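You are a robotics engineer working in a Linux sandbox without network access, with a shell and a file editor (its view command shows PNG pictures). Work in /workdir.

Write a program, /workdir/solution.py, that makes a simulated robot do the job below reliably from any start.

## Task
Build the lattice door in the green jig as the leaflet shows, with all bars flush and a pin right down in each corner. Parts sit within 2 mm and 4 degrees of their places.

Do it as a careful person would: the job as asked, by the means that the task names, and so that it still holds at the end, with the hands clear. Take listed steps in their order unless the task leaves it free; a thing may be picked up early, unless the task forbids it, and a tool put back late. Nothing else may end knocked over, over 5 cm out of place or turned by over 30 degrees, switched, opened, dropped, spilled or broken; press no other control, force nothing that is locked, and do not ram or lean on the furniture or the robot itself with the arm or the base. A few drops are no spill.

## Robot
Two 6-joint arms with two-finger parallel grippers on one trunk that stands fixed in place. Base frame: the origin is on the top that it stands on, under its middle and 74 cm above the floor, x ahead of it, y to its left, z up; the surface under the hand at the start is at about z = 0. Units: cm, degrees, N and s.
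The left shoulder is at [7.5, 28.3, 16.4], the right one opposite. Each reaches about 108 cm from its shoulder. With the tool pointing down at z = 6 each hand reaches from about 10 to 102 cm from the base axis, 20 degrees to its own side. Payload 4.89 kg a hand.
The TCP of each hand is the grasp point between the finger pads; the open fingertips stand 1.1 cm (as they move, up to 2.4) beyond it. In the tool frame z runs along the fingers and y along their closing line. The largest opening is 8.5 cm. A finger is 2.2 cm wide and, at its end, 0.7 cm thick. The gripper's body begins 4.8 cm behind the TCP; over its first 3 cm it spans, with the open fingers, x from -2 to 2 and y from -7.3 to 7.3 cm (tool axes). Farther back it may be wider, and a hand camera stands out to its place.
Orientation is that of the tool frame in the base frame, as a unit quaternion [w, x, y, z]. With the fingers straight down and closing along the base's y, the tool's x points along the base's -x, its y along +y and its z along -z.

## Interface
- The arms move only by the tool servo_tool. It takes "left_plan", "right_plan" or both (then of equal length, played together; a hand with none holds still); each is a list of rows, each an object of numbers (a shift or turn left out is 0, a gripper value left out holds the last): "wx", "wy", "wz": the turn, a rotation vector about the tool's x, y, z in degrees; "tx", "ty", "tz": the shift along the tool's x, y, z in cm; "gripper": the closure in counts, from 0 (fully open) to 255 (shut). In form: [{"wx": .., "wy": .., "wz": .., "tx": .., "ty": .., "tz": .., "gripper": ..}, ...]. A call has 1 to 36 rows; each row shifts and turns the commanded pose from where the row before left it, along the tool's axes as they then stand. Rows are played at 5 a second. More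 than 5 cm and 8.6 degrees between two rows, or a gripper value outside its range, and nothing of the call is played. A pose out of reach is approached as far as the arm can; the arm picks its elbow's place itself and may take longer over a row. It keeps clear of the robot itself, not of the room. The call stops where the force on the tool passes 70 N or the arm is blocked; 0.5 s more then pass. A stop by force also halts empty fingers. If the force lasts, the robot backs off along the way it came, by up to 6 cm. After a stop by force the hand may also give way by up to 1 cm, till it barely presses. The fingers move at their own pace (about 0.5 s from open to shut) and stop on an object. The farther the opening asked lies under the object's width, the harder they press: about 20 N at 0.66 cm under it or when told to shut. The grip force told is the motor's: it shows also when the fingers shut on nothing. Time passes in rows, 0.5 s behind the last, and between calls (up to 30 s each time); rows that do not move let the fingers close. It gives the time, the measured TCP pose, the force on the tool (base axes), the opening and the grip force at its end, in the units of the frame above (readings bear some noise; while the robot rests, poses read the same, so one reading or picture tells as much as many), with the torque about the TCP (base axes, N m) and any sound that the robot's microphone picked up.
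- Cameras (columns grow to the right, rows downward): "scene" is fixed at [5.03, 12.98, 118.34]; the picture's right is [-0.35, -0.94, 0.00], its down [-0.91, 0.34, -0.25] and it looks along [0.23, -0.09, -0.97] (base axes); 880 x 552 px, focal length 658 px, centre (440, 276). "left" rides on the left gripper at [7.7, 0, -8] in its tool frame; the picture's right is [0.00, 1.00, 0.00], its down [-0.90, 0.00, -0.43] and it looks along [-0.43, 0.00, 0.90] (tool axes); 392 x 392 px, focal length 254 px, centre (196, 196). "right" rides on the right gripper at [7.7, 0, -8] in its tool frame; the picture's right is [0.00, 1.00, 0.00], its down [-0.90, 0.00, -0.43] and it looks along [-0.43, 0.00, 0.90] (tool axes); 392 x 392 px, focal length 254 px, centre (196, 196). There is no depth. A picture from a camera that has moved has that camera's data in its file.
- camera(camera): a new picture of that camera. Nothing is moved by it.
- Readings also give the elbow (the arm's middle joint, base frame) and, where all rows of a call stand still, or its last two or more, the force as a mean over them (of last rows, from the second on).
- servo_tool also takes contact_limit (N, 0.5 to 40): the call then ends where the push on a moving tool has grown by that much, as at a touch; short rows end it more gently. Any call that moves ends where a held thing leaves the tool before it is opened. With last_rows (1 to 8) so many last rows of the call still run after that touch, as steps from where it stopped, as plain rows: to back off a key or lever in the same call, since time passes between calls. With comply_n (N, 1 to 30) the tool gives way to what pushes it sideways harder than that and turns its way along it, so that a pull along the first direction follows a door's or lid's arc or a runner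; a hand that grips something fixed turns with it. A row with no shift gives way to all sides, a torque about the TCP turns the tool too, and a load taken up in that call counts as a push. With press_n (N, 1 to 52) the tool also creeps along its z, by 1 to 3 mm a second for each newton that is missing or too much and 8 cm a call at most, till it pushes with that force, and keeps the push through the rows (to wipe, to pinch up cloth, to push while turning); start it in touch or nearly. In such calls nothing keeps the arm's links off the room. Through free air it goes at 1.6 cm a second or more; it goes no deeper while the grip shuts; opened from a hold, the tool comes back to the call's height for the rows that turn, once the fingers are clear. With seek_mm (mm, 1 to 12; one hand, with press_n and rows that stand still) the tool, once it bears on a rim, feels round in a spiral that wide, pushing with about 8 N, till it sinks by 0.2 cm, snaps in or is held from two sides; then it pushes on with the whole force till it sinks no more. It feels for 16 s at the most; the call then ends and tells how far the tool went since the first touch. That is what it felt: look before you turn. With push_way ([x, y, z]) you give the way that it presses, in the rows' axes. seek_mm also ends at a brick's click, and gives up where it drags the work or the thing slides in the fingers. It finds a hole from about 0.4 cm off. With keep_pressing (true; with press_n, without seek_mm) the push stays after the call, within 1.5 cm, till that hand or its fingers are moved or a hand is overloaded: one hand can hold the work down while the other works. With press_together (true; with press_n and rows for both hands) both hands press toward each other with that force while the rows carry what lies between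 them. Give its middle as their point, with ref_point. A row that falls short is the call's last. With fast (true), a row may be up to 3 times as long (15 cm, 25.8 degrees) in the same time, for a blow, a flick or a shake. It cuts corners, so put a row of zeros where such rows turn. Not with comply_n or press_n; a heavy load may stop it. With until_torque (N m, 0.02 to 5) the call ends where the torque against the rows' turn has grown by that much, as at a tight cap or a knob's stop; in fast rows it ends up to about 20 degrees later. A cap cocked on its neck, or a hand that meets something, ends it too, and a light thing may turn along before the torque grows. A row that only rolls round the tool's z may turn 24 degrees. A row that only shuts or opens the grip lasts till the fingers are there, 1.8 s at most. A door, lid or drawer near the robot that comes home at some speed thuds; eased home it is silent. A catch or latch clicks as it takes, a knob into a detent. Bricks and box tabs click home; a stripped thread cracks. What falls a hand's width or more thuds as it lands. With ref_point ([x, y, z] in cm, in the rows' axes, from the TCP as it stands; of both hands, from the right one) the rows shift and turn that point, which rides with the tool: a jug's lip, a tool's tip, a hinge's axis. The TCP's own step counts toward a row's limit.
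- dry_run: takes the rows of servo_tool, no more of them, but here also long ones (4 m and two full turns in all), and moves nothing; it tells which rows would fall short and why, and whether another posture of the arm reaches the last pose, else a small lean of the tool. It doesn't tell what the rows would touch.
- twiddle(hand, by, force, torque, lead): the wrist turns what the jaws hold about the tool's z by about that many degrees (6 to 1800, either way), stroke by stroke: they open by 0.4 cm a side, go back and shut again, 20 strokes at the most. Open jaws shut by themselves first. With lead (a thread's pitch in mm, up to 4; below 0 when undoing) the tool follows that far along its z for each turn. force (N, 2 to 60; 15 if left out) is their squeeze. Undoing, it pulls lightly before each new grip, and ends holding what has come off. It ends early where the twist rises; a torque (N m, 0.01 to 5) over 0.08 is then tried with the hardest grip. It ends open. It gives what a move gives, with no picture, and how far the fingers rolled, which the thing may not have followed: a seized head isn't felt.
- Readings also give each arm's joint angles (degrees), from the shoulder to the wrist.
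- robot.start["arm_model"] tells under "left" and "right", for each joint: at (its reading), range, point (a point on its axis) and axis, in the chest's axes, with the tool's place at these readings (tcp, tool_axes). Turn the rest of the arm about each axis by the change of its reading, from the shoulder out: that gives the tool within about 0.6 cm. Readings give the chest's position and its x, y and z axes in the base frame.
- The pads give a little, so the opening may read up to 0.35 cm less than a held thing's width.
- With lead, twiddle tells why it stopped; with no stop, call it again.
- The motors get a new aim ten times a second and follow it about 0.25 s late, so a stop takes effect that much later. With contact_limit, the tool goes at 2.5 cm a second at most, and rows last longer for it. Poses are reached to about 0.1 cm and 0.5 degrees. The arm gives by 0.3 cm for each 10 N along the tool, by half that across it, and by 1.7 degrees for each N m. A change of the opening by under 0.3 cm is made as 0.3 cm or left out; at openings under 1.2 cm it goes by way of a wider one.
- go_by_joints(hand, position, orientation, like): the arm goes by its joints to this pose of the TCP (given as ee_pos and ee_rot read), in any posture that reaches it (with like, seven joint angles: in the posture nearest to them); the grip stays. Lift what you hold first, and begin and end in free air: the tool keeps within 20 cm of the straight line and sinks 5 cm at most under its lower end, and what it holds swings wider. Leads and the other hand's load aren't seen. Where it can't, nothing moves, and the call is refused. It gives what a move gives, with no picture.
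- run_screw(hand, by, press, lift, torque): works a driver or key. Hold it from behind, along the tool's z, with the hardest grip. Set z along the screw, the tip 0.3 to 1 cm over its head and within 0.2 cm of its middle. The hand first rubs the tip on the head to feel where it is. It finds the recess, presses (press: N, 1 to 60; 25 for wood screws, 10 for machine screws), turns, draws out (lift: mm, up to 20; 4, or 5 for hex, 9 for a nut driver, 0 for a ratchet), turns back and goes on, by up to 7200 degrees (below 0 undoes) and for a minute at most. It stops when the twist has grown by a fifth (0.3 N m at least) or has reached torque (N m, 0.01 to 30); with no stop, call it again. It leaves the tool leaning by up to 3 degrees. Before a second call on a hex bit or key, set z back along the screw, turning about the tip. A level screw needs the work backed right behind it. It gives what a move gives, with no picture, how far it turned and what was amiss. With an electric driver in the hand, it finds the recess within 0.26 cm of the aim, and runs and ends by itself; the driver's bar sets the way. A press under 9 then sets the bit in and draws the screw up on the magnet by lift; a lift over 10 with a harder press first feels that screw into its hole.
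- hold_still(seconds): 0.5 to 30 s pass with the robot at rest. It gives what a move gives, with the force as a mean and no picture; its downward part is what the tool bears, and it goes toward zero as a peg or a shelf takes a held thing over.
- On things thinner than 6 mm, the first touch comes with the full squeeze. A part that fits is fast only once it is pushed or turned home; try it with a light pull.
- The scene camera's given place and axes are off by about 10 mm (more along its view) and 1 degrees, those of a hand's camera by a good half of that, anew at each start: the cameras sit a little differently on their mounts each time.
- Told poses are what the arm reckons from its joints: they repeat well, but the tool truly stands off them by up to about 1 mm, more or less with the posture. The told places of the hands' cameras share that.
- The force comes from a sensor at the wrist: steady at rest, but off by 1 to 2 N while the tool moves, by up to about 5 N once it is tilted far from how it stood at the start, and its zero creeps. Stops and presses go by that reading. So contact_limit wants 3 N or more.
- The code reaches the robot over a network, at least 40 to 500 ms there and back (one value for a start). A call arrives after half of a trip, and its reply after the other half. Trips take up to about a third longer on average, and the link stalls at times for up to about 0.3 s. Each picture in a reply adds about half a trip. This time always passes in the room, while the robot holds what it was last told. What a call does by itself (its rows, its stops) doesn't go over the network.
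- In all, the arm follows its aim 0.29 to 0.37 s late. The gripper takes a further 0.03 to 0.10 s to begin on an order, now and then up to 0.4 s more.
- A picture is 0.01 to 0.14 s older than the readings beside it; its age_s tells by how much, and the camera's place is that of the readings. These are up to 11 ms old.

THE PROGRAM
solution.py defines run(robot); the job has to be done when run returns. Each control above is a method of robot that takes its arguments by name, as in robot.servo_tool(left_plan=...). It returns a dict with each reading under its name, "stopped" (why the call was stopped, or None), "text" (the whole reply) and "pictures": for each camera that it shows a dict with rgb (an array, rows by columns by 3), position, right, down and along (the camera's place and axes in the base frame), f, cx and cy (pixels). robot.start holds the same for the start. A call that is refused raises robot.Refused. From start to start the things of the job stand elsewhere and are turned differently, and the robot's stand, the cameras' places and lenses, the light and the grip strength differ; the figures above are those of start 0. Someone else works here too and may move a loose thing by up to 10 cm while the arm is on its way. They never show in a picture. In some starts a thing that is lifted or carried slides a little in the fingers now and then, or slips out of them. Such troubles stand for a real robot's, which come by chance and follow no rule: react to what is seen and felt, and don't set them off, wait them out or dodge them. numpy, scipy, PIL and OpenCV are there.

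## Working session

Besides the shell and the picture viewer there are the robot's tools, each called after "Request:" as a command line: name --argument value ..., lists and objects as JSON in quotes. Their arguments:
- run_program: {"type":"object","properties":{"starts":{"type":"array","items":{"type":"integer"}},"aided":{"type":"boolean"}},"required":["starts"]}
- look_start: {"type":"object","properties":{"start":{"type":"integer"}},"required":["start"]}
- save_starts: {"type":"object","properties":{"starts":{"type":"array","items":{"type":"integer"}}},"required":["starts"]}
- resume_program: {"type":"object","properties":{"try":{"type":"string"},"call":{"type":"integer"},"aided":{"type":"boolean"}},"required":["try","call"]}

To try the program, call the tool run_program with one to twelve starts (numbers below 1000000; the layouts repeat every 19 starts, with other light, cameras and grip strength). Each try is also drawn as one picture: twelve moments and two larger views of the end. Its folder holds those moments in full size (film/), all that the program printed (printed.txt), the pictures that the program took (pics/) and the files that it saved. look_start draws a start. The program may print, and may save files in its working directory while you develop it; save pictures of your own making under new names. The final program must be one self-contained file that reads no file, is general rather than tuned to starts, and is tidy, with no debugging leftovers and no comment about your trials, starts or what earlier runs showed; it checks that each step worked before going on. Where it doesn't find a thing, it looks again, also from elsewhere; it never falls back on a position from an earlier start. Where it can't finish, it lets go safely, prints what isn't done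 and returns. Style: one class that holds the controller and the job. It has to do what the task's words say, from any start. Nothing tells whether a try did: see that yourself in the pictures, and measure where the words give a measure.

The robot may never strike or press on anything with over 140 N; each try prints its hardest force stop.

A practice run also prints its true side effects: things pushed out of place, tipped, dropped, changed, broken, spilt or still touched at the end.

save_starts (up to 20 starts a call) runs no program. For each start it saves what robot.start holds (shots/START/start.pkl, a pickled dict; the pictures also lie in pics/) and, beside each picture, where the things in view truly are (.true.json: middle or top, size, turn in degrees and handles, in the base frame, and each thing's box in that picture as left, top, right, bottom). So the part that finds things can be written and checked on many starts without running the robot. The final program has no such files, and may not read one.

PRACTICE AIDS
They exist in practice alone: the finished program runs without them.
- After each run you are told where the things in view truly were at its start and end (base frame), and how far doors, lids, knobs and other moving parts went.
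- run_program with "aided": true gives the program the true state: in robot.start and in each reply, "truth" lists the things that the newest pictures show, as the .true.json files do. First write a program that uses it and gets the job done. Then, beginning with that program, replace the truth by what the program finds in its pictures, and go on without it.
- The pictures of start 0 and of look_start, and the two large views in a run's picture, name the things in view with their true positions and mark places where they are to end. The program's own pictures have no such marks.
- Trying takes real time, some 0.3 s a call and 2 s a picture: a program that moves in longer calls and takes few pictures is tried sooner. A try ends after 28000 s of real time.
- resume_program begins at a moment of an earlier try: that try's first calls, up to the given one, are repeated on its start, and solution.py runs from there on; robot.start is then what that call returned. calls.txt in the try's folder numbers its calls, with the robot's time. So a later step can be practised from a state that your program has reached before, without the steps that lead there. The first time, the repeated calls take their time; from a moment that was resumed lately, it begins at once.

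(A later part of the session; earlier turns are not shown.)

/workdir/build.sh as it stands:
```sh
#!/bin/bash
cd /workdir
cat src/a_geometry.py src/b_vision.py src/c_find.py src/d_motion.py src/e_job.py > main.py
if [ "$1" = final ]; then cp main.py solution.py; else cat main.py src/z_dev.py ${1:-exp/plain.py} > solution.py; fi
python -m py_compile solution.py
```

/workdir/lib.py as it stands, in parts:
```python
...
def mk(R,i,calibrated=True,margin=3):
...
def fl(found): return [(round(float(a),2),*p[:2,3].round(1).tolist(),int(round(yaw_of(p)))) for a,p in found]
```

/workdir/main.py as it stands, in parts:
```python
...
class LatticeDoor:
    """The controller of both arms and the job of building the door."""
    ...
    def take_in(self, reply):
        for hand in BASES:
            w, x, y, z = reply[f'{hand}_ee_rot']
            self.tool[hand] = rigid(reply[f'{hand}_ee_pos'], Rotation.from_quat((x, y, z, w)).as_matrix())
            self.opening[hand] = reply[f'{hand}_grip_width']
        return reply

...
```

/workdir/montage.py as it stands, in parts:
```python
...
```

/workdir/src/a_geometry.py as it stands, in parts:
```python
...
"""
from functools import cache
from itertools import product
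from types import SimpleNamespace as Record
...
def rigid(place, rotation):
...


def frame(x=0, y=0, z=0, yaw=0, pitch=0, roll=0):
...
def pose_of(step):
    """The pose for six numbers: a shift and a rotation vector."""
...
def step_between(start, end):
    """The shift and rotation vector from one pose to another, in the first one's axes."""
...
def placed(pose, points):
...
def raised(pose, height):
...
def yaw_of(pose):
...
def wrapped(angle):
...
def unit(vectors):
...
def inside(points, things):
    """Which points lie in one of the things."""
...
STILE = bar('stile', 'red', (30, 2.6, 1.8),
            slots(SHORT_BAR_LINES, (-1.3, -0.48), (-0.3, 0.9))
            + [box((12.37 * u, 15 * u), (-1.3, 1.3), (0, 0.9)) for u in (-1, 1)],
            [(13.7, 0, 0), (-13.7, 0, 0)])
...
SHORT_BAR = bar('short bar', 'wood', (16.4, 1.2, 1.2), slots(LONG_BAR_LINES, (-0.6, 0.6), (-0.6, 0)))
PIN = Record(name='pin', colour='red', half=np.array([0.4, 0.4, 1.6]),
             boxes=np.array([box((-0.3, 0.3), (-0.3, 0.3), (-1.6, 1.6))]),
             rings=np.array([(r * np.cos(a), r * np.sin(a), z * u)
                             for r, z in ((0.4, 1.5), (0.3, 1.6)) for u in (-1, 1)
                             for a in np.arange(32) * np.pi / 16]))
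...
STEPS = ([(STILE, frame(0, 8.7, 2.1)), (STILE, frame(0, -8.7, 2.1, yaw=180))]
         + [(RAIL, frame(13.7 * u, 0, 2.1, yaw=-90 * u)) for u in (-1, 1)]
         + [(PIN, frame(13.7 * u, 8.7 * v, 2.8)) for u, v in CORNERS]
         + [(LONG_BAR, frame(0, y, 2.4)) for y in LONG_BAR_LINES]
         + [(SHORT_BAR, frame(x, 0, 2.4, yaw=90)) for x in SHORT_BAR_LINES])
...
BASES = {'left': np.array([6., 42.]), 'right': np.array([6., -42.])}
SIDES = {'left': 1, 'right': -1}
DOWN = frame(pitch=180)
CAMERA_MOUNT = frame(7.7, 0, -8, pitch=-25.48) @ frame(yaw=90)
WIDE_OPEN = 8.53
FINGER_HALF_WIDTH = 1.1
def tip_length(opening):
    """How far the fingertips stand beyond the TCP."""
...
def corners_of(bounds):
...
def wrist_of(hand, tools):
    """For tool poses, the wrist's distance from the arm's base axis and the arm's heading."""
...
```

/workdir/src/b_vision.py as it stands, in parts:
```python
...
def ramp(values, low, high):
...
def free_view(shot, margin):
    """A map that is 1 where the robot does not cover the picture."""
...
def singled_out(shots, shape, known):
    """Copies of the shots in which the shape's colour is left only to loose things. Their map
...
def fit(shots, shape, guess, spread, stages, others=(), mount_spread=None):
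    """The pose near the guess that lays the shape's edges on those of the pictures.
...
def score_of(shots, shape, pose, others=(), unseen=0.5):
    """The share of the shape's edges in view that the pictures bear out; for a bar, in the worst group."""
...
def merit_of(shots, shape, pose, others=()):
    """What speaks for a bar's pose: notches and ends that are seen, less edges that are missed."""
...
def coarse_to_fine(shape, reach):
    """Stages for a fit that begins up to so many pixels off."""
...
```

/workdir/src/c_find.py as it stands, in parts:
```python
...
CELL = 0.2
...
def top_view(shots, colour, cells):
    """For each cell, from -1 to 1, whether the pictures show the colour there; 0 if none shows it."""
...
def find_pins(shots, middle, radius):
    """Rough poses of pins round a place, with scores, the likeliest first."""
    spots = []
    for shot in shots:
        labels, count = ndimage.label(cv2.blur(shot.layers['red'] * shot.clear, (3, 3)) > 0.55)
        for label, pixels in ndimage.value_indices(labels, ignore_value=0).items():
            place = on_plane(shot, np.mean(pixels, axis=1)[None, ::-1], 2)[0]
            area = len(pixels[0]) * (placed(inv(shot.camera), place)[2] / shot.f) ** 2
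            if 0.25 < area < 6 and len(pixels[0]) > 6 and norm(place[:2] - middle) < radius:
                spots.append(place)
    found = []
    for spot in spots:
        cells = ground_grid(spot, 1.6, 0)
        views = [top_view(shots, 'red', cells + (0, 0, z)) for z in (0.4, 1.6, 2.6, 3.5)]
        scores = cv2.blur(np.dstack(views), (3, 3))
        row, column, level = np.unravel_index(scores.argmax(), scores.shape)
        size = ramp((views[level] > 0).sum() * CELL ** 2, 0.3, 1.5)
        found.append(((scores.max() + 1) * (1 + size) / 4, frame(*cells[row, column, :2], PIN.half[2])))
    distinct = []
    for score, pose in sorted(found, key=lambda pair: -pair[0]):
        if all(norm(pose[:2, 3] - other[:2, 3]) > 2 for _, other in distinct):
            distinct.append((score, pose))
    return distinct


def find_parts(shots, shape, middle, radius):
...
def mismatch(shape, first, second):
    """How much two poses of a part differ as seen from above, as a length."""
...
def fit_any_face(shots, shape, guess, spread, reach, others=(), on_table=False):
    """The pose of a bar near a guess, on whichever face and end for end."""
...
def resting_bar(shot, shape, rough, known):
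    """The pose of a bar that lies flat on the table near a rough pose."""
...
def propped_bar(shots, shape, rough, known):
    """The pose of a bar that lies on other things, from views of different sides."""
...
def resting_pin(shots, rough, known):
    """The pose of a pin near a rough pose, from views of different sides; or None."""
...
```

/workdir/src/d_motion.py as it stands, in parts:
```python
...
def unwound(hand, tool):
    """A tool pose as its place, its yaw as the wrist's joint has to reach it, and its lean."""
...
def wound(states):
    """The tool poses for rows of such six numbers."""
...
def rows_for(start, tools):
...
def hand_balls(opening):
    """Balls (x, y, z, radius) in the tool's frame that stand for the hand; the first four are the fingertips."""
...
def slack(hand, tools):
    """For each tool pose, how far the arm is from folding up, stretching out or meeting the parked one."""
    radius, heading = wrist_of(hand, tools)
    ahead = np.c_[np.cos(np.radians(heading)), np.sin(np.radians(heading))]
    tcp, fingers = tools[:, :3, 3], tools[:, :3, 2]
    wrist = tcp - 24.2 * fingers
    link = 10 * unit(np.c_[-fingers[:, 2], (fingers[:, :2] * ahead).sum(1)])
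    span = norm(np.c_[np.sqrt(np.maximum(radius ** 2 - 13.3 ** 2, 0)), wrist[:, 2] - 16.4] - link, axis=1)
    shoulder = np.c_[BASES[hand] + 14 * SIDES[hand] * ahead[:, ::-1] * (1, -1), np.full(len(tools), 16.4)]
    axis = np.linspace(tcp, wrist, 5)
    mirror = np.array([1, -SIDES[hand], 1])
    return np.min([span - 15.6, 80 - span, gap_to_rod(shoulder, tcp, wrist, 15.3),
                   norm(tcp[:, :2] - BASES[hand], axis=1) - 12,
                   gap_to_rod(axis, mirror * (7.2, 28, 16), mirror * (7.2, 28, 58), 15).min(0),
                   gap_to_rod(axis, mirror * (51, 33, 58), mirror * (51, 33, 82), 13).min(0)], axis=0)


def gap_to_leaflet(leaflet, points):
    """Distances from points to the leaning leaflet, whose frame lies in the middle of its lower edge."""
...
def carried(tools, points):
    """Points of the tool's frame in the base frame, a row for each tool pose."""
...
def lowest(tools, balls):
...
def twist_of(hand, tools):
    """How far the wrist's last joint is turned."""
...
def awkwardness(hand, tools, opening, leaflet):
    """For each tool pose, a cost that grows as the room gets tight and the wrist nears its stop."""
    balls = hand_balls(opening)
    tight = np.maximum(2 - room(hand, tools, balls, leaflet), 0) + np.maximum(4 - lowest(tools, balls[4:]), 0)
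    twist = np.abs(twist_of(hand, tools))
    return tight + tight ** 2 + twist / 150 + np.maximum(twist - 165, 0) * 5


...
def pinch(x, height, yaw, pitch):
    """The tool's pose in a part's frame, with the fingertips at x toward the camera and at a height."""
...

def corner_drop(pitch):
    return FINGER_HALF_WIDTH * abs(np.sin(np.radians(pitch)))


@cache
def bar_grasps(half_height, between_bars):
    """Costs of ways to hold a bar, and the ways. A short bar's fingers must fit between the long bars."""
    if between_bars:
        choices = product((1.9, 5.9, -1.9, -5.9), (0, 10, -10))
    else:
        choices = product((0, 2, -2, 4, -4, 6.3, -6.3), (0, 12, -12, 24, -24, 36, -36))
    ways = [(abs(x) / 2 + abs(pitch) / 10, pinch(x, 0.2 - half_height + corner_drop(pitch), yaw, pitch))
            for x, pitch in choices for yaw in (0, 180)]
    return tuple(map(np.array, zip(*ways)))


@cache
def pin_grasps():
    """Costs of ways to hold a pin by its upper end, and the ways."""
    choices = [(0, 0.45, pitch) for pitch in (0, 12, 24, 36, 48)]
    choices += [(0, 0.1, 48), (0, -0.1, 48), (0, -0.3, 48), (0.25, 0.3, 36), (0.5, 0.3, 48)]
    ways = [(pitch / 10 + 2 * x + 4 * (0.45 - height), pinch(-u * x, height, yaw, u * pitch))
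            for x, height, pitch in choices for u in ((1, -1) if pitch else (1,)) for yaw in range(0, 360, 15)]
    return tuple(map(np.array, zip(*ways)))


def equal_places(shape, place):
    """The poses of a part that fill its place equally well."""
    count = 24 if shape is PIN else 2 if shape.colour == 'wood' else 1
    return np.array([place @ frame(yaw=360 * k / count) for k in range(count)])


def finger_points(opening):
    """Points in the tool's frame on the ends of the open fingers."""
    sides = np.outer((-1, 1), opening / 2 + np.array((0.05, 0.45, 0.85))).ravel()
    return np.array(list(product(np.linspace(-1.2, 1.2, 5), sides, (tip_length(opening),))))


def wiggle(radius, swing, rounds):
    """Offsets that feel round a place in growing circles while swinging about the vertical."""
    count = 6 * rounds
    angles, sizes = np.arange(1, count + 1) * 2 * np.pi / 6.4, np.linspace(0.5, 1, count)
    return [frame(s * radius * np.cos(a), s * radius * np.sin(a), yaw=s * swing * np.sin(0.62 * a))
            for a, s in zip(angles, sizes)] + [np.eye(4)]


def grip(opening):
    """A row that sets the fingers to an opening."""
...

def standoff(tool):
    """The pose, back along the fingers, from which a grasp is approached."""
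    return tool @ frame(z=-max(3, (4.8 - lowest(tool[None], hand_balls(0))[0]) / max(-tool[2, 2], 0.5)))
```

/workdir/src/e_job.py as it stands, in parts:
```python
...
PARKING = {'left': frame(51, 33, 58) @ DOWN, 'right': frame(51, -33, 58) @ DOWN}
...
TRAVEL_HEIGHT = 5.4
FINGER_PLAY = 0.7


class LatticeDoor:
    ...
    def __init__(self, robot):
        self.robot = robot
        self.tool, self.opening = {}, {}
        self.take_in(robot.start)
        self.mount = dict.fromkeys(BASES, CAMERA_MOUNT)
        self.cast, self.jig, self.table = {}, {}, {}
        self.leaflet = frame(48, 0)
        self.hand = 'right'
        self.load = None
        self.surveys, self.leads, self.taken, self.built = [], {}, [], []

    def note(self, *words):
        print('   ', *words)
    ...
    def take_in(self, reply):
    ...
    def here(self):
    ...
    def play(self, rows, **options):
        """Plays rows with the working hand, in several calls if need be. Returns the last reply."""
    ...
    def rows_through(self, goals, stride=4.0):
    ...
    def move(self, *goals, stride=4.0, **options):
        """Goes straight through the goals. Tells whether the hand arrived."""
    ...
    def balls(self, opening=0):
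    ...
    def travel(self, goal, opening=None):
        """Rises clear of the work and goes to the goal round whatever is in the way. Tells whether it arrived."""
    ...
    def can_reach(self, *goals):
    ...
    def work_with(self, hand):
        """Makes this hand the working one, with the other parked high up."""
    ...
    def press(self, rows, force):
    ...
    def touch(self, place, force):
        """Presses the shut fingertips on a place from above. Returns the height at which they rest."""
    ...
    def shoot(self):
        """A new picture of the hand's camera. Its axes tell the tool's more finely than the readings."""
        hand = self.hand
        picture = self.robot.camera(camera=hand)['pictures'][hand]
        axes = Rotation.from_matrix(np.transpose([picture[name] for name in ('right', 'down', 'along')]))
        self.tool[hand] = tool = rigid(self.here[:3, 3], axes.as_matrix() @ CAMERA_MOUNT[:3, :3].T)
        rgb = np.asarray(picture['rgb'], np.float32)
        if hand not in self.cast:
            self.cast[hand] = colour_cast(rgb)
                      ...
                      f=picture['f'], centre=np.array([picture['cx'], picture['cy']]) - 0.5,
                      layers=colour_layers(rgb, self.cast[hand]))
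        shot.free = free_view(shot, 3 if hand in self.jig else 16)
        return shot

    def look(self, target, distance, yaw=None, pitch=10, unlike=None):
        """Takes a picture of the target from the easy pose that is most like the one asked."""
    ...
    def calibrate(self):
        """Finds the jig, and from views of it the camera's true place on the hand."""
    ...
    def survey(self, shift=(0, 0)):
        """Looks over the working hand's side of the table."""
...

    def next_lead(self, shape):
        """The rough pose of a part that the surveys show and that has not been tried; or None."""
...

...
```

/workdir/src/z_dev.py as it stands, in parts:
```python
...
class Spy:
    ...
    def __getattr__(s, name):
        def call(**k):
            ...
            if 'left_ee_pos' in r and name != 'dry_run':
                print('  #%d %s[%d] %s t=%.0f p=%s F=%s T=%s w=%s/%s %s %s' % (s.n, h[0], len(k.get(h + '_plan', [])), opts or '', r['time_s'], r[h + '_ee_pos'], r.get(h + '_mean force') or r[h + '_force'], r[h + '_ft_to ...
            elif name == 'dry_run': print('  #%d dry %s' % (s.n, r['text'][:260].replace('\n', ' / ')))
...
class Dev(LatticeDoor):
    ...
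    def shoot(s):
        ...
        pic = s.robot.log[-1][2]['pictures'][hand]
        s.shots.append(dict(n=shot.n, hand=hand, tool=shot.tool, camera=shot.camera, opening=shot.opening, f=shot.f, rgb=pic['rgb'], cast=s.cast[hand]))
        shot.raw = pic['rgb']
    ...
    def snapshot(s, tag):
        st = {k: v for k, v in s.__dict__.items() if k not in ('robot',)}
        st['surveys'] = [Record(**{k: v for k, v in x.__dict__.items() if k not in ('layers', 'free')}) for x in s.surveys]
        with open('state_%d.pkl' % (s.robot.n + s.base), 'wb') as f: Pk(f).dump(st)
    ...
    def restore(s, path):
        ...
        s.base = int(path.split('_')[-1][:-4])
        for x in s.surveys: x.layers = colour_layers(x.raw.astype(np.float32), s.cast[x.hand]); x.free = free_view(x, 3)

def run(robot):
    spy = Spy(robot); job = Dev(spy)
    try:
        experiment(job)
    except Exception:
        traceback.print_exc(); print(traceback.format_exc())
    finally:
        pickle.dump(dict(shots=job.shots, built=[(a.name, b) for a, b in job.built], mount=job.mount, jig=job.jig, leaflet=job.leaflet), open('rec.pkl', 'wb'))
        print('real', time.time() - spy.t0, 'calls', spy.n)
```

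```bash
cd /workdir; python - <<'E'
p='src/c_find.py'; s=open(p).read()
s=s.replace("""        size = ramp((views[level] > 0).sum() * CELL ** 2, 0.3, 1.5)
        found.append(((scores.max() + 1) * (1 + size) / 4, frame(*cells[row, column, :2], PIN.half[2])))
""","""        found.append(((scores.max() + 1) / 2, frame(*cells[row, column, :2], PIN.half[2])))
""").replace("row, column, level = np.unravel","row, column, _ = np.unravel").replace("""        views = [top_view(shots, 'red', cells + (0, 0, z)) for z in (0.4, 1.6, 2.6, 3.5)]
        scores = cv2.blur(np.dstack(views), (3, 3))
""","""        scores = cv2.blur(np.dstack([top_view(shots, 'red', cells + (0, 0, z)) for z in (0.4, 1.6, 2.6, 3.5)]), (3, 3))
""").replace("for label, pixels in ndimage.value_indices(labels, ignore_value=0).items():","for pixels in ndimage.value_indices(labels, ignore_value=0).values():").replace("        labels, count = ndimage.label(cv2.blur(shot.layers['red']","        labels, _ = ndimage.label(cv2.blur(shot.layers['red']")
open(p,'w').write(s)

p='src/d_motion.py'; s=open(p).read()
s=s.replace("""    span = norm(np.c_[np.sqrt(np.maximum(radius ** 2 - 13.3 ** 2, 0)), wrist[:, 2] - 16.4] - link, axis=1)
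""","""    forearm = np.c_[np.sqrt(np.maximum(radius ** 2 - 13.3 ** 2, 0)), wrist[:, 2]] - link
    span = norm(forearm - (0, 16.4), axis=1)
""")
s=s.replace("return np.min([span - 15.6, 80 - span, gap_to_rod","return np.min([span - 15.6, 80 - span, forearm[:, 1] - 10, gap_to_rod")
s=s.replace("""    return tight + tight ** 2 + twist / 150 + np.maximum(twist - 165, 0) * 5
""","""    return tight + tight ** 2 + twist / 150 + np.maximum(twist - 165, 0) * 5 + 100 * (tools[:, 2, 2] > -0.55)
""")
s=s.replace('''"""For each tool pose, a cost that grows as the room gets tight and the wrist nears its stop."""''','''"""For each tool pose, a cost that grows as room gets tight, the wrist nears its stop or the hand lies flat."""''')
a=s.index('def corner_drop'); b=s.index('def wiggle')
s=s[:a]+'''def corner_drop(pitch):
    return FINGER_HALF_WIDTH * abs(np.sin(np.radians(pitch)))


def bar_grasps(shape):
    """Ways to hold a bar by any face, each with its cost."""
    steps = np.r_[0, 1.9, 4, 5.9, np.arange(8, shape.half[0], 2)]
    for roll, x, pitch, yaw in product((0, 90, 180, 270), np.unique([steps, -steps]),
                                       (0, 10, -10, 24, -24, 36, -36), (0, 180)):
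        height = 0.2 - shape.half[1 if roll % 180 else 2] + corner_drop(pitch)
        yield abs(x) / 2 + abs(pitch) / 10 + 3 * (roll == 180), frame(roll=roll) @ pinch(x, height, yaw, pitch)


def pin_grasps():
    """Ways to hold a pin by either end, or across its middle or end to end as it lies, each with its cost."""
    choices = [(0, 0.45, pitch) for pitch in (0, 12, 24, 36, 48)]
    choices += [(0, 0.1, 48), (0, -0.1, 48), (0, -0.3, 48), (0.25, 0.3, 36), (0.5, 0.3, 48)]
    for (x, height, pitch), u, yaw, end in product(choices, (1, -1), range(0, 360, 15), (0, 180)):
        if pitch or u == 1:
            yield pitch / 10 + 2 * x + 4 * (0.45 - height), frame(roll=end) @ pinch(-u * x, height, yaw, u * pitch)
    for x, yaw in product((0, 0.8, -0.8), (0, 90, 180, 270)):
        yield abs(x), frame(pitch=-90) @ pinch(x, -0.25, yaw, 0)


def width_in(shape, grasp):
    """How wide a part is between the fingers."""
    return 2 * shape.half[np.argmax(np.abs(grasp[:3, 1]))]


def can_seat(shape, grasp):
    """Whether a part held like this can go into its place. A short bar's fingers go between the long bars."""
    if shape is PIN:
        return abs(grasp[2, 2]) > 0.5
    along = abs(placed(grasp, (0, 0, tip_length(0)))[0])
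    if shape is SHORT_BAR:
        return grasp[2, 2] < -0.96 and min(abs(along - 1.9), abs(along - 5.9)) < 0.6
    return grasp[2, 2] < -0.7 and along < shape.half[0] - 4.5


def grasps_of(shape):
    """All ways to hold a part, as the tool's poses in its frame, with their costs and widths."""
    costs, grasps = map(np.array, zip(*(pin_grasps() if shape is PIN else bar_grasps(shape))))
    costs = costs + [0 if can_seat(shape, grasp) else 10 for grasp in grasps]
    return grasps, costs, np.array([width_in(shape, grasp) for grasp in grasps])


def equal_places(shape, place):
    """The poses of a part that fill its place equally well."""
    count = 24 if shape is PIN else 2 if shape.colour == 'wood' else 1
    ends = (0, 180) if shape is PIN else (0,)
    return np.array([place @ frame(yaw=360 * k / count, roll=end) for k in range(count) for end in ends])


def finger_points(opening):
    """Points in the tool's frame that fill the ends of the open fingers."""
    sides = np.outer((-1, 1), opening / 2 + np.array((0.05, 0.45, 0.85))).ravel()
    return np.array(list(product(np.linspace(-1.2, 1.2, 5), sides, tip_length(opening) - np.arange(4))))


def obstruction(tools, opening, shots, known):
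    """For each tool pose, a cost that grows as the open fingers meet the table, known things or seen ones."""
    fingers = carried(tools, finger_points(opening))
    blocked = inside(fingers, known)
    for colour, top in (('red', 1.8), ('red', 3), ('wood', 1.2)):
        spots = fingers * (1, 1, 0) + (0, 0, top)
        shown = np.min([top_view([shot], colour, spots) for shot in shots], axis=0) > 0
        blocked |= shown & (fingers[..., 2] < top + 0.1) & (top < 3 or len(shots) > 1)
    return 0.8 * blocked.sum(1) + 100 * np.maximum(0.05 - fingers[..., 2].min(1), 0)


def meeting_pose(giver, own, other):
    """The pose in which a bar is passed on: pointing ahead, each hand's grasp leaning to its own side."""
    first, second = (unit(-grasp[:3, 2] * (0, 1, 1)) for grasp in (own, other))
    up, left = unit(first + second), SIDES[giver] * unit(first - second)
    return rigid((33, 0, 9), [np.cross(left, up), left, up])


'''+s[b:]
s=s.replace('''def standoff(tool):
    """The pose, back along the fingers, from which a grasp is approached."""
    return tool @ frame(z=-max(3, (4.8''','''def standoff(tool, least=3):
    """The pose, back along the fingers, from which a grasp is approached."""
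    return tool @ frame(z=-max(least, (4.8''')
open(p,'w').write(s)
p='src/a_geometry.py'; s=open(p).read()
s=s.replace("from functools import cache\n","")
s=s.replace("SIDES = {'left': 1, 'right': -1}\n","SIDES = {'left': 1, 'right': -1}\nOTHER = {'left': 'right', 'right': 'left'}\n")
open(p,'w').write(s)

p='src/e_job.py'; s=open(p).read()
s=s.replace("""FINGER_PLAY = 0.7
""","""FINGER_PLAY = 0.7
FRAME_TOP = 3.0
""")
s=s.replace("shot.free = free_view(shot, 3 if hand in self.jig else 16)","shot.free = shot.clear = free_view(shot, 3 if hand in self.jig else 16)")
s=s.replace("""        self.load = None
        self.surveys, self.leads, self.taken, self.built = [], {}, [], []
""","""        self.load = None
        self.surveys, self.leads, self.taken, self.built = [], {}, [], []
        self.fresh_surveys = 0
""")
a=s.index('    def next_lead(')
s=s[:a]+'''    def leads_in(self, shots, shape, middle, radius):
        """Rough poses of loose parts of this shape round a place, with scores, the likeliest first."""
        found = find_parts(shots, shape, middle, radius)
        found = [(score, pose) for score, pose in found if gap_to_leaflet(self.leaflet, pose[:3, 3]) > 0]
        self.note('leads', [(round(float(a), 2), *p[:2, 3].round(1).tolist(), round(yaw_of(p))) for a, p in found])
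        return [(score, pose) for score, pose in found if score > 0.25]

    def next_lead(self, shape):
        """The rough pose of a part that has not been tried, from new surveys if need be; or None."""
        while True:
            if shape.name not in self.leads:
                shots = singled_out(self.surveys, shape, self.known() + self.taken)
                found = self.leads_in(shots, shape, (35, 0), 68)
                self.leads[shape.name] = [pose for score, pose in found if score > 0.5 * found[0][0]]
            if self.leads[shape.name]:
                return self.leads[shape.name].pop(0)
            if self.fresh_surveys == 2:
                return None
            self.fresh_surveys += 1
            self.surveys, self.leads, self.taken = [], {}, []
            for hand in (self.hand, OTHER[self.hand]):
                self.work_with(hand)
                self.survey((-3 * self.fresh_surveys, 4 * SIDES[hand] * self.fresh_surveys))

    def search_near(self, shape, spot):
        """Looks round a place for a part that has gone astray, and makes it the next lead."""
        spot = np.array([*spot[:2], 1])
        heading = wrist_of(self.hand, frame(*spot))[1]
        shots = [self.look(spot, 34, heading + turn, 8) for turn in (-60, 60)]
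        found = [self.leads_in(singled_out([shot], shape, self.known()), shape, spot[:2], 24) for shot in shots]
        old = self.leads.setdefault(shape.name, [])
        new = []
        for score, pose in sorted(sum(found, []), key=lambda pair: norm(pair[1][:2, 3] - spot[:2]) / 60 - pair[0]):
            if all(mismatch(shape, pose, other) > 2.5 for other in old + new):
                new.append(pose)
        old[:0] = new[:2]

    def sight(self, shape, lead, distance, yaw, pitch):
        """Takes a picture of a lead. Returns it with the rough poses of the parts that it may be."""
        shots = singled_out([self.look(lead[:3, 3], distance, yaw, pitch)], shape, self.known())
        found = self.leads_in(shots, shape, lead[:2, 3], 12)
        found.sort(key=lambda pair: mismatch(shape, pair[1], lead) / 25 - pair[0])
        return shots, [pose for _, pose in found[:2]]

    def examine_bar(self, shape, lead):
        """Measures a bar at or near a lead. Returns its pose and the pictures, or None."""
        heading, known = wrist_of(self.hand, lead)[1], self.known()
        yaw = heading + wrapped(2 * (yaw_of(lead) - heading)) / 2
        shots, roughs = self.sight(shape, lead, shape.half[0] + 12, yaw, 20)
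        if not roughs:
            return None
        pose = resting_bar(shots[0], shape, roughs[0], known)
        self.note('seen', step_between(np.eye(4), pose), score_of(shots, shape, pose, known))
        if score_of(shots, shape, pose, known) > 0.72:
            return pose, shots
        shots += singled_out([self.look(roughs[0][:3, 3], shape.half[0] + 14, yaw + 90, 0, shots[0])], shape, known)
        poses = [fit_any_face(shots, shape, pose, (1, 1, 0.02, 0.1, 0.1, 2), 6, known, on_table=True)]
        poses += [propped_bar(order, shape, rough, known) for rough in roughs for order in (shots,)]
        for pose in poses:
            self.note('propped', step_between(np.eye(4), pose), score_of(shots, shape, pose, known))
        poses = [pose for pose in poses if score_of(shots, shape, pose, known) > 0.52]
        if poses:
            return max(poses, key=lambda pose: pose[2, 3] / 4 + score_of(shots, shape, pose, known)), shots
        return None

    def examine_pin(self, lead):
        """Measures a pin at or near a lead. Returns its pose and the pictures, or None."""
        heading, known = wrist_of(self.hand, lead)[1], self.known()
        shots, roughs = self.sight(PIN, lead, 20, heading + 40, 0)
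        for rough in roughs:
            second = singled_out([self.look(rough[:3, 3], 18, heading - 40, 0, shots[0])], PIN, known)
            pose = resting_pin(shots + second, rough, known)
            if pose is not None:
                self.note('seen', pose[:3, 3], pose[:3, 2], score_of(shots + second, PIN, pose, known))
            if pose is not None and score_of(shots + second, PIN, pose, known) > 0.55:
                return pose, shots + second
        return None

    # ------------------------------------------------------------ taking a part

    def choose_grasp(self, shape, pose, shots, place, failed):
        """The easiest grasp, in the part's frame, that is clear of other things and serves its place; or None."""
        grasps, costs, widths = grasps_of(shape)
        tools = pose @ grasps
        costs += np.abs(wrapped(twist_of(self.hand, tools) - twist_of(self.hand, self.here))) / 200
        for width in np.unique(widths):
            these = widths == width
            costs[these] += awkwardness(self.hand, tools[these], width + FINGER_PLAY, self.leaflet)
            these &= costs < 100
            if these.any():
                costs[these] += obstruction(tools[these], width + FINGER_PLAY, shots, self.known())
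        for tool in failed:
            costs += 8 * (norm(tools[:, :3] - tool[:3], axis=(1, 2)) < 2.5)
        best = np.argsort(costs)[:30]
        costs[best] += np.min([awkwardness(self.hand, end @ grasps[best], 3, self.leaflet)
                               for end in equal_places(shape, place)], axis=0).clip(0, 12) * [
            can_seat(shape, grasp) for grasp in grasps[best]]
        for choice in sorted(best, key=costs.item)[:8]:
            if costs[choice] < 40 and self.can_reach(standoff(tools[choice]), tools[choice]):
                self.note('grasp', costs[choice], step_between(DOWN, grasps[choice]))
                return grasps[choice]
        self.note('no grasp', np.sort(costs)[:4])
        return None

    def close_on(self, tool, width):
        """Goes in to a grasp and shuts the fingers. Tells whether they hold something of this width."""
        start = self.here
        if self.move(tool @ frame(z=-2.2), tool, stride=1.1, contact_limit=6):
            self.note('at grasp', step_between(tool, self.here))
            self.play([grip(0)])
            if abs(self.opening[self.hand] - width) < 0.3:
                return True
            self.play([grip(max(width, self.opening[self.hand]) + FINGER_PLAY)])
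        self.move(start, stride=2)
        return False

    def pick(self, shape, pose, shots, grasp):
        """Takes the part, after a last look at it. Tells whether it is in the hand."""
        width, known = width_in(shape, grasp), self.known()
        if not self.travel(standoff(pose @ grasp), width + FINGER_PLAY):
            return False
        shot = self.shoot()
        spread = (0.1, 0.1, 0.03, 0.3, 0.3, 0.01) if shape is PIN else (0.2, 0.2, 0.02, 0.1, 0.1, 0.5)
        new = fit([*shots, shot], shape, pose, spread, coarse_to_fine(shape, 0), known)
        self.note('late look', step_between(pose, new), score_of([shot], shape, new, known, unseen=1))
        pose = new
        if score_of([shot], shape, pose, known, unseen=1) < 0.35 or not self.close_on(pose @ grasp, width):
            return False
        error = step_between(pose @ grasp, self.here) * (1, 0, 1, 0, 1, 0)
        self.load = Record(shape=shape, held=inv(grasp @ pose_of(error)), source=pose)
        self.taken.append((shape, pose))
        if slack(self.hand, raised(self.here, 3)[None])[0] < 0:
            self.move(self.here @ frame(z=-4), stride=2)
        return True

    def fetch(self, shape, lead, place):
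        """Takes the part at or near a lead with the hand that suits it. Tells whether it is in the hand."""
        hands = sorted(BASES, key=lambda hand: norm(lead[:2, 3] - BASES[hand]) + 30 * (hand != self.hand))
        failed = []
        while hands and len(failed) < 4:
            self.work_with(hands[0])
            seen = self.examine_pin(lead) if shape is PIN else self.examine_bar(shape, lead)
            if seen is None:
                return False
            lead, shots = seen
            grasp = self.choose_grasp(shape, lead, shots, self.jig[self.hand] @ place, failed)
            if grasp is None:
                hands.pop(0)
            elif self.pick(shape, lead, shots, grasp):
                return True
            else:
                failed.append(lead @ grasp)
        return False

    # ------------------------------------------------------------ holding a part

    def holds(self):
        """Whether the part is still in the hand. A lost one is forgotten."""
        if self.load and self.opening[self.hand] < width_in(self.load.shape, inv(self.load.held)) - 0.35:
            self.load = None
        return self.load is not None

    def measure_load(self):
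        """Measures how the part sits in the fingers, where it may have slid."""
        shot, shape = self.shoot(), self.load.shape
        guess = shot.tool @ self.load.held
        if shape is PIN:
            self.note('pin in hand', step_between(np.eye(4), guess))
            return
        firm = fit([shot], shape, guess, (0.3, 0.1, 0.01, 0.1, 0.05, 0.5), coarse_to_fine(shape, 6))
        loose = fit([shot], shape, guess, (0.5, 0.1, 0.5, 0.1, 3, 0.5), coarse_to_fine(shape, 24))
        merits = [merit_of([shot], shape, pose) for pose in (firm, loose)]
        pose = loose if merits[1] > merits[0] + 8 else firm
        turned = fit_any_face([shot], shape, pose, (0.1, 0.1, 0.05, 0.1, 0.1, 0.2), 0)
        self.note('in hand', step_between(guess, firm), step_between(guess, loose), np.round(merits, 1),
                  round(score_of([shot], shape, pose, unseen=1), 2), step_between(pose, turned)[3:].round(),
                  round(merit_of([shot], shape, turned), 1))
        if merit_of([shot], shape, turned) > max(merits) + 8 and abs(
                width_in(shape, inv(turned) @ shot.tool) - self.opening[self.hand]) < 0.35:
            pose = turned
        self.load.held = inv(shot.tool) @ pose

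    def carry(self, ends):
        """Brings the held part over the handiest of these poses. Returns that one, or None if the part is lost."""
        shape, held = self.load.shape, self.load.held
        tools = ends @ inv(held)
        costs = awkwardness(self.hand, tools, self.opening[self.hand], self.leaflet)
        costs += np.abs(twist_of(self.hand, tools) - twist_of(self.hand, self.here)) / 100
        end, tool = ends[np.argmin(costs)], tools[np.argmin(costs)]
        arrived = self.travel(raised(tool, TRAVEL_HEIGHT - lowest(tool[None], self.balls())[0]))
        if self.holds() and not arrived:
            raise RuntimeError(f'the {shape.name} could not be carried to its place')
        return end if self.holds() else None

    def hand_over(self):
        """Passes the held bar to the other hand, which takes it by a neighbouring face."""
        giver, taker, load = self.hand, OTHER[self.hand], self.load
        grasps, costs, widths = grasps_of(load.shape)
        own = inv(load.held)
        square = np.abs(grasps[:, 1:3, 2] @ unit(own[1:3, 2])) < 0.3
        apart = np.abs(grasps[:, 0, 3] - own[0, 3]) - 2.4 * abs(own[0, 2]) > 4.5
        choices = np.flatnonzero(square & apart & (np.abs(grasps[:, 0, 2]) < 0.1))
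        poses = np.array([meeting_pose(giver, own, grasp) for grasp in grasps[choices]])
        costs = (costs[choices] + awkwardness(giver, poses @ own, 3, self.leaflet)
                 + awkwardness(taker, poses @ grasps[choices], 3, self.leaflet))
        grasp, width = grasps[choices][costs.argmin()], widths[choices][costs.argmin()]
        self.note('hand over', costs.min(), step_between(DOWN, own), step_between(DOWN, grasp))
        self.travel(poses[costs.argmin()] @ own)
        if not self.holds():
            return
        self.measure_load()
        pose = self.here @ load.held
        self.hand, self.load = taker, None
        passed = self.travel(standoff(pose @ grasp, 5), width + 2) and self.close_on(pose @ grasp, width)
        if passed:
            load.held, self.hand = inv(self.here) @ pose, giver
            self.play([grip(self.opening[giver] + 2)])
            self.move(self.here @ frame(z=-6), stride=2)
        self.work_with(taker if passed else giver)
        self.load = load

    def let_go(self):
        """Opens the fingers, draws them off the part and shuts them over it."""
        load, self.load = self.load, None
        top = placed(self.here @ load.held, corners_of(np.outer(load.shape.half, (-1, 1))))[:, 2].max()
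        rise = top + 0.6 - lowest(self.here[None], hand_balls(0)[:4])[0]
        self.play([grip(self.opening[self.hand] + FINGER_PLAY), *self.rows_through([raised(self.here, rise)], 1.2)])

    def set_down(self):
        """Lays the held part down gently: a bar where it was found, a pin in the middle of the jig."""
        shape, source = self.load.shape, self.load.source
        if shape is PIN:
            ends = [frame(0, 0, 1.6, yaw, 90, 0) @ frame(yaw=spin)
                    for yaw in range(0, 360, 30) for spin in (0, 180)]
            ends = self.jig[self.hand] @ np.r_[ends, equal_places(PIN, frame(z=2.8))]
        else:
            ends = np.array([frame(*source[:2, 3], shape.half[1 if roll % 180 else 2], yaw_of(source) + turn, roll=roll)
                             for roll, turn in product((0, 90, 180, 270), (0, 180))])
        end = self.carry(ends)
        if end is not None:
            self.move(raised(end, -0.1) @ inv(self.load.held), stride=0.4, contact_limit=4)
            self.let_go()

    # ------------------------------------------------------------ seating a part

    def insert(self, end):
        """Lowers the held part into its place, feeling round where it catches. Returns how far it stays short."""
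        shape, held = self.load.shape, self.load.held
        goal = end @ inv(held)
        spare = max(0, FRAME_TOP + 0.15 - lowest(goal[None], hand_balls(0))[0]) if shape is PIN else 0
        entry = FRAME_TOP - (end[2, 3] - shape.half[2])
        heights = np.r_[np.linspace(self.here[2, 3] - goal[2, 3], entry + 0.4, 3), np.linspace(entry, spare - 0.1, 6)]
        self.play(rows_for(self.here, [raised(goal, height) for height in heights]), contact_limit=7)
        self.note('down', step_between(end, self.here @ held), spare)
        for radius in (0.12, 0.2, 0.3):
            short = self.here[2, 3] - goal[2, 3]
            if not spare + (0.5 if shape is PIN else 0.12) < short < entry + 0.6 or not self.holds():
                break
            if shape is PIN:
                self.play([{}] * 4, press_n=10, seek_mm=3 + 10 * radius, push_way=(-self.here[2, :3]).tolist())
            else:
                self.press(rows_for(goal, [end @ offset @ inv(held) for offset in wiggle(radius, 2 * radius, 2)]), 7)
            self.note('wiggled', step_between(end, self.here @ held))
        return self.here[2, 3] - goal[2, 3] - spare

    def is_seated(self, shape, place):
        """Presses on the part, and tells whether its top is as low as it has to be."""
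        top = placed(place, (0, 0, shape.half[2]))
        self.play([grip(0)])
        height = self.touch(top, 10) - self.table[self.hand] - top[2]
        self.note('top', height)
        return abs(height) < 0.14

    def seat(self, shape, place):
        """Puts the held part into its place. Returns the spots to search if it did not get there."""
        for _ in range(5):
            target = self.jig[self.hand] @ place
            if not can_seat(shape, inv(self.load.held)):
                if shape is PIN:
                    break
                self.hand_over()
            elif (end := self.carry(equal_places(shape, target))) is not None:
                self.measure_load()
                if can_seat(shape, inv(self.load.held)) and self.insert(end) < 0.7 and self.holds():
                    self.let_go()
                    return [] if self.is_seated(shape, target) else [target[:3, 3]]
            if not self.holds():
                return [self.here[:3, 3]]
        self.set_down()
        return [self.here[:3, 3], target[:3, 3]]

    def install(self, shape, place):
        """Finds a part of this shape and seats it in its place in the jig."""
        self.fresh_surveys = 0
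        for _ in range(14):
            lead = self.next_lead(shape)
            if lead is None:
                break
            if self.fetch(shape, lead, place):
                spots = self.seat(shape, place)
                if not spots:
                    self.built.append((shape, place))
                    return
                for spot in spots:
                    self.search_near(shape, spot)
        raise RuntimeError(f'no {shape.name} could be found and seated')

    def prepare(self):
        plans = {f'{hand}_plan': rows_for(self.tool[hand], wound(np.linspace(
            unwound(hand, self.tool[hand]), unwound(hand, PARKING[hand]), 21)[1:])) for hand in BASES}
        self.take_in(self.robot.servo_tool(**plans))
        for hand in ('right', 'left'):
            self.work_with(hand)
            self.calibrate()
            self.survey()
'''
open(p,'w').write(s)

p='src/z_dev.py'; s=open(p).read()
s=s.replace("rgb=pic['rgb'], cast=s.cast[hand]))","rgb=pic['rgb'], cast=s.cast[hand], truth=s.robot.log[-1][2].get('truth'), k=len(s.built), load=s.load and (s.load.shape.name, s.load.held)))")
s=s.replace("if k not in ('layers', 'free')}","if k not in ('layers', 'free', 'clear')}").replace("x.free = free_view(x, 3)","x.free = x.clear = free_view(x, 3)")
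s=s.replace("        traceback.print_exc(); print(traceback.format_exc())","        print(traceback.format_exc())")
s=s.replace("('STOPPED ' + r['stopped']) if r['stopped'] else '', ' / '.join(ex)[:260]))","('STOPPED ' + r['stopped'][:90]) if r['stopped'] else '', ' / '.join(a for a in ex if not a.startswith(('stopped in', 'stops so far')))[:200]))")
s=s.replace("    spy = Spy(robot); job = Dev(spy)\n","    import sys, io\n    out = sys.stdout; log = open('log.txt', 'w'); sys.stdout = log\n    spy = Spy(robot); job = Dev(spy)\n")
s=s.replace("        print('real', time.time() - spy.t0, 'calls', spy.n)\n","        print('real', time.time() - spy.t0, 'calls', spy.n)\n        sys.stdout = out; log.close(); print('built', len(job.built), open('log.txt').read().strip().split('\\n')[-3:])\n")
open(p,'w').write(s)
E
./build.sh; cat shots/0/pics/000_right.true.json | head -c 1200
```

```text
{"time_s": 0.0, "things": [{"name": "long frame stile", "centre": [28.6, 32.2, 0.9], "size": [30.0, 2.6, 1.8], "yaw": 175.0, "tilt": 0, "foot_top_z": [0.0, 1.8]}, {"name": "short frame rail", "centre": [40.6, -14.2, 0.9], "size": [20.0, 2.6, 1.8], "yaw": -22.0, "tilt": 0, "foot_top_z": [0.0, 1.8], "box": [163, 0, 214, 102]}, {"name": "long frame stile", "centre": [37.0, 38.0, 0.9], "size": [30.0, 2.6, 1.8], "yaw": 0.0, "tilt": 0, "foot_top_z": [0.0, 1.8]}, {"name": "short frame rail", "centre": [9.5, -22.0, 0.9], "size": [20.0, 2.6, 1.8], "yaw": 107.0, "tilt": 0, "foot_top_z": [0.0, 1.8]}, {"name": "long lattice bar", "centre": [41.1, 43.2, 0.6], "size": [26.4, 1.2, 1.2], "yaw": -174.0, "tilt": 0, "foot_top_z": [0.0, 1.2]}, {"name": "long lattice bar", "centre": [35.8, 48.1, 0.6], "size": [26.4, 1.2, 1.2], "yaw": 2.0, "tilt": 0, "foot_top_z": [0.0, 1.2]}, {"name": "long lattice bar", "centre":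 [39.5, 55.0, 0.6], "size": [26.4, 1.2, 1.2], "yaw": -16.0, "tilt": 0, "foot_top_z": [0.0, 1.2]}, {"name": "short lattice bar", "centre": [34.7, -21.8, 0.6], "size": [16.4, 1.2, 1.2], "yaw": 1.0, "tilt": 0, "foot_top_z": [0.0, 1.2], "box": [133, 0, 147, 44]}, {"name": "short lattice bar", "cen
```

```bash
cd /workdir; cat > stub.py <<'E'
exec(open('lib.py').read())
class Stub:
    class Refused(Exception): pass
    def __init__(s):
        s.tool={h:PARKING[h].copy() for h in BASES}; s.w={h:8.53 for h in BASES}; s.block={h:0 for h in BASES}; s.start=s.reply(); s.verbose=True
    def reply(s):
        r={'stopped':None,'text':'ok'}
        for h in BASES:
            x,y,z,w=Rotation.from_matrix(s.tool[h][:3,:3]).as_quat()
            r[h+'_ee_pos']=s.tool[h][:3,3].tolist(); r[h+'_ee_rot']=[w,x,y,z]; r[h+'_grip_width']=s.w[h]; r[h+'_force']=[0,0,9]
        return r
    def servo_tool(s,**k):
        for h in BASES:
            rows=k.get(h+'_plan',[])
            assert len(rows)<=36
            for r in rows:
                v=np.array([r.get(n,0) for n in ('tx','ty','tz','wx','wy','wz')],float)
                assert norm(v[:3])<=5 and norm(v[3:])<=8.6,v
                s.tool[h]=s.tool[h]@pose_of(v)
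                if 'gripper' in r: s.w[h]=max(8.53*(1-r['gripper']/255),s.block[h])
            if rows and s.verbose: print('  ',h,len(rows),unwound(h,s.tool[h]).round(1),round(s.w[h],2),{a:b for a,b in k.items() if 'plan' not in a})
        return s.reply()
    def dry_run(s,**k): return {'text':'ok'}
def job_for(R,k,hand):
    st=Stub(); j=LatticeDoor(st); j.jig=R['jig']; j.mount=R['mount']; j.leaflet=R['leaflet']; j.table={'left':0,'right':0}; j.built=list(STEPS[:k]); j.hand=hand
    return j,st
def replay(j,R,idx):
    q=list(idx)
    def look(*a,**k): return mk(R,q.pop(0))
    j.look=look; j.shoot=lambda:look()
E
cat > t3.py <<'E'
exec(open('stub.py').read())
R=load((10,1))
j,st=job_for(R,0,'left'); replay(j,R,[23]); t=time.time()
pose,shots=j.examine_bar(STILE,frame(36.4,38.4,0.9,-4)); print(time.time()-t); t=time.time()
g=j.choose_grasp(STILE,pose,shots,j.jig['left']@STEPS[0][1],[]); print(time.time()-t)
j,st=job_for(R,1,'left'); replay(j,R,[42,43]); t=time.time()
pose,shots=j.examine_bar(STILE,frame(25.8,14.6,0.9,132)); print(time.time()-t); t=time.time()
g=j.choose_grasp(STILE,pose,shots,j.jig['left']@STEPS[1][1],[]); print(time.time()-t)
j,st=job_for(R,0,'left'); print('drop view'); print(fl(find_parts(singled_out([mk(R,25)],STILE,j.known()),STILE,(31,25),24)))
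R=load((10,0))
for idx,lead,k in (([37,38],(26.3,-24.8),4),([42,43],(24,-15.6),4),([51,52],(49.7,-8.3),4),([41,46],(43.7,-3.7),4)):
    j,st=job_for(R,k,'right'); replay(j,R,idx+idx[1:]); t=time.time()
    r=j.examine_pin(frame(*lead,1.6)); print(time.time()-t); t=time.time()
    if r: g=j.choose_grasp(PIN,*r,j.jig['right']@STEPS[k][1],[]); print(time.time()-t)
print('hand over')
for shape,place in (STEPS[0],STEPS[2],STEPS[8],STEPS[11]):
  for roll in (90,180,270):
    j,st=job_for(R,0,'left'); st.verbose=roll==90 and shape is SHORT_BAR
    pose=frame(35,35,shape.half[1 if roll%180 else 2],10,roll=roll); sh=mk(R,14)
    sh.layers['red']*=0; sh.layers['wood']*=0
    g=j.choose_grasp(shape,pose,[sh],j.jig['left']@place,[]); j.travel(pose@g); st.w['left']=j.opening['left']=width_in(shape,g)
    j.load=Record(shape=shape,held=inv(g),source=pose); j.measure_load=lambda:None
    def close_on(tool,width): j.move(tool); st.w[j.hand]=j.opening[j.hand]=width; return True
    j.close_on=close_on
    while not can_seat(shape,inv(j.load.held)): j.hand_over()
j.set_down()
E
python t3.py 2>&1 | cut -c1-220
```

```text
< truncated: earlier output is in /tmp/bash_jobs.1000/0c220e5d8e7c/stdout >
54426167238 [-5.9   0.   -1.68  0.   -0.    0.  ] [ 0.    1.28  0.   90.    0.   -0.  ]
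    hand over 13.194154426167232 [ 0.    1.28 -0.   90.   -0.   -0.  ] [-5.9   0.   -1.68  0.    0.    0.  ]
    hand over 10.244154426167238 [-5.9   0.   -1.68  0.   -0.    0.  ] [ 0.    1.28  0.   90.    0.   -0.  ]
    hand over 13.194154426167232 [ 0.    1.28 -0.   90.   -0.   -0.  ] [-5.9   0.   -1.68  0.    0.    0.  ]
    hand over 10.244154426167238 [-5.9   0.   -1.68  0.   -0.   -0.  ] [ 0.    1.28  0.   90.    0.   -0.  ]
    hand over 13.19415442616723 [ 0.    1.28 -0.   90.   -0.   -0.  ] [-5.9   0.   -1.68  0.    0.    0.  ]
    hand over 10.244154426167238 [-5.9   0.   -1.68  0.   -0.   -0.  ] [ 0.    1.28  0.   90.    0.   -0.  ]
    hand over 13.19415442616723 [ 0.    1.28 -0.   90.   -0.   -0.  ] [-5.9   0.   -1.68  0.    0.    0.  ]
    hand over 10.244154426167238 [-5.9   0.   -1.68  0.   -0.   -0.  ] [ 0.    1.28  0.   90.    0.   -0.  ]
    hand over 13.19415442616723 [ 0.    1.28 -0.   90.   -0.   -0.  ] [-5.9   0.   -1.68  0.    0.    0.  ]
    hand over 10.244154426167237 [-5.9   0.   -1.68  0.   -0.   -0.  ] [ 0.    1.28  0.   90.    0.   -0.  ]
    hand over 13.19415442616723 [ 0.    1.28 -0.   90.   -0.   -0.  ] [-5.9   0.   -1.68  0.    0.    0.  ]
    hand over 10.244154426167238 [-5.9   0.   -1.68  0.   -0.   -0.  ] [ 0.    1.28  0.   90.    0.   -0.  ]
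    hand over 13.19415442616723 [ 0.    1.28 -0.   90.   -0.   -0.  ] [-5.9   0.   -1.68  0.    0.    0.  ]
    hand over 10.244154426167238 [-5.9   0.   -1.68  0.   -0.   -0.  ] [ 0.    1.28  0.   90.    0.   -0.  ]
    hand over 13.19415442616723 [ 0.    1.28 -0.   90.   -0.   -0.  ] [-5.9   0.   -1.68  0.    0.    0.  ]
    hand over 10.244154426167237 [-5.9   0.   -1.68  0.   -0.   -0.  ] [ 0.    1.28  0.   90.    0.   -0.  ]
    hand over 13.19415442616723 [-0.    1.28 -0.   90.   -0.   -0.  ] [-5.9   0.   -1.68  0.    0.    0.  ]
    hand over 10.244154426167237 [-5.9   0.   -1.68  0.   -0.    0.  ] [ 0.    1.28  0.   90.    0.   -0.  ]
    hand over 13.19415442616723 [ 0.    1.28 -0.   90.   -0.   -0.  ] [-5.9   0.   -1.68  0.    0.    0.  ]
    hand over 10.244154426167237 [-5.9   0.   -1.68  0.   -0.   -0.  ] [ 0.    1.28  0.   90.    0.   -0.  ]
    hand over 13.19415442616723 [ 0.    1.28 -0.   90.   -0.   -0.  ] [-5.9   0.   -1.68  0.    0.    0.  ]
    hand over 10.244154426167238 [-5.9   0.   -1.68  0.   -0.    0.  ] [ 0.    1.28  0.   90.    0.   -0.  ]
    hand over 13.19415442616723 [ 0.    1.28 -0.   90.   -0.   -0.  ] [-5.9   0.   -1.68  0.    0.    0.  ]
    hand over 10.244154426167237 [-5.9   0.   -1.68  0.   -0.    0.  ] [ 0.    1.28  0.   90.    0.   -0.  ]
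    hand over 13.19415442616723 [ 0.    1.28 -0.   90.   -0.   -0.  ] [-5.9   0.   -1.68  0.    0.    0.  ]
    hand over 10.244154426167238 [-5.9   0.   -1.68  0.   -0.    0.  ] [ 0.    1.28  0.   90.    0.   -0.  ]
    hand over 13.19415442616723 [-0.    1.28 -0.   90.   -0.   -0.  ] [-5.9   0.   -1.68  0.    0.    0.  ]
    hand over 10.244154426167238 [-5.9   0.   -1.68  0.   -0.    0.  ] [ 0.    1.28  0.   90.    0.   -0.  ]
    hand over 13.19415442616723 [ 0.    1.28 -0.   90.   -0.   -0.  ] [-5.9   0.   -1.68  0.    0.    0.  ]
    hand over 10.244154426167238 [-5.9   0.   -1.68  0.   -0.   -0.  ] [ 0.    1.28  0.   90.    0.   -0.  ]
    hand over 13.19415442616723 [-0.    1.28 -0.   90.   -0.   -0.  ] [-5.9   0.   -1.68  0.    0.    0.  ]
    hand over 10.244154426167238 [-5.9   0.   -1.68  0.   -0.    0.  ] [ 0.    1.28  0.   90.    0.   -0.  ]
    hand over 13.19415442616723 [ 0.    1.28 -0.   90.   -0.   -0.  ] [-5.9   0.   -1.68  0.    0.    0.  ]
    hand over 10.244154426167238 [-5.9   0.   -1.68  0.   -0.   -0.  ] [ 0.    1.28  0.   90.    0.   -0.  ]
    hand over 13.19415442616723 [-0.    1.28 -0.   90.   -0.   -0.  ] [-5.9   0.   -1.68  0.    0.    0.  ]
    hand over 10.244154426167238 [-5.9   0.   -1.68  0.   -0.    0.  ] [ 0.    1.28  0.   90.    0.   -0.  ]
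    
Still running in the background as job /tmp/bash_jobs.1000/0c220e5d8e7c (pid 2721).
```

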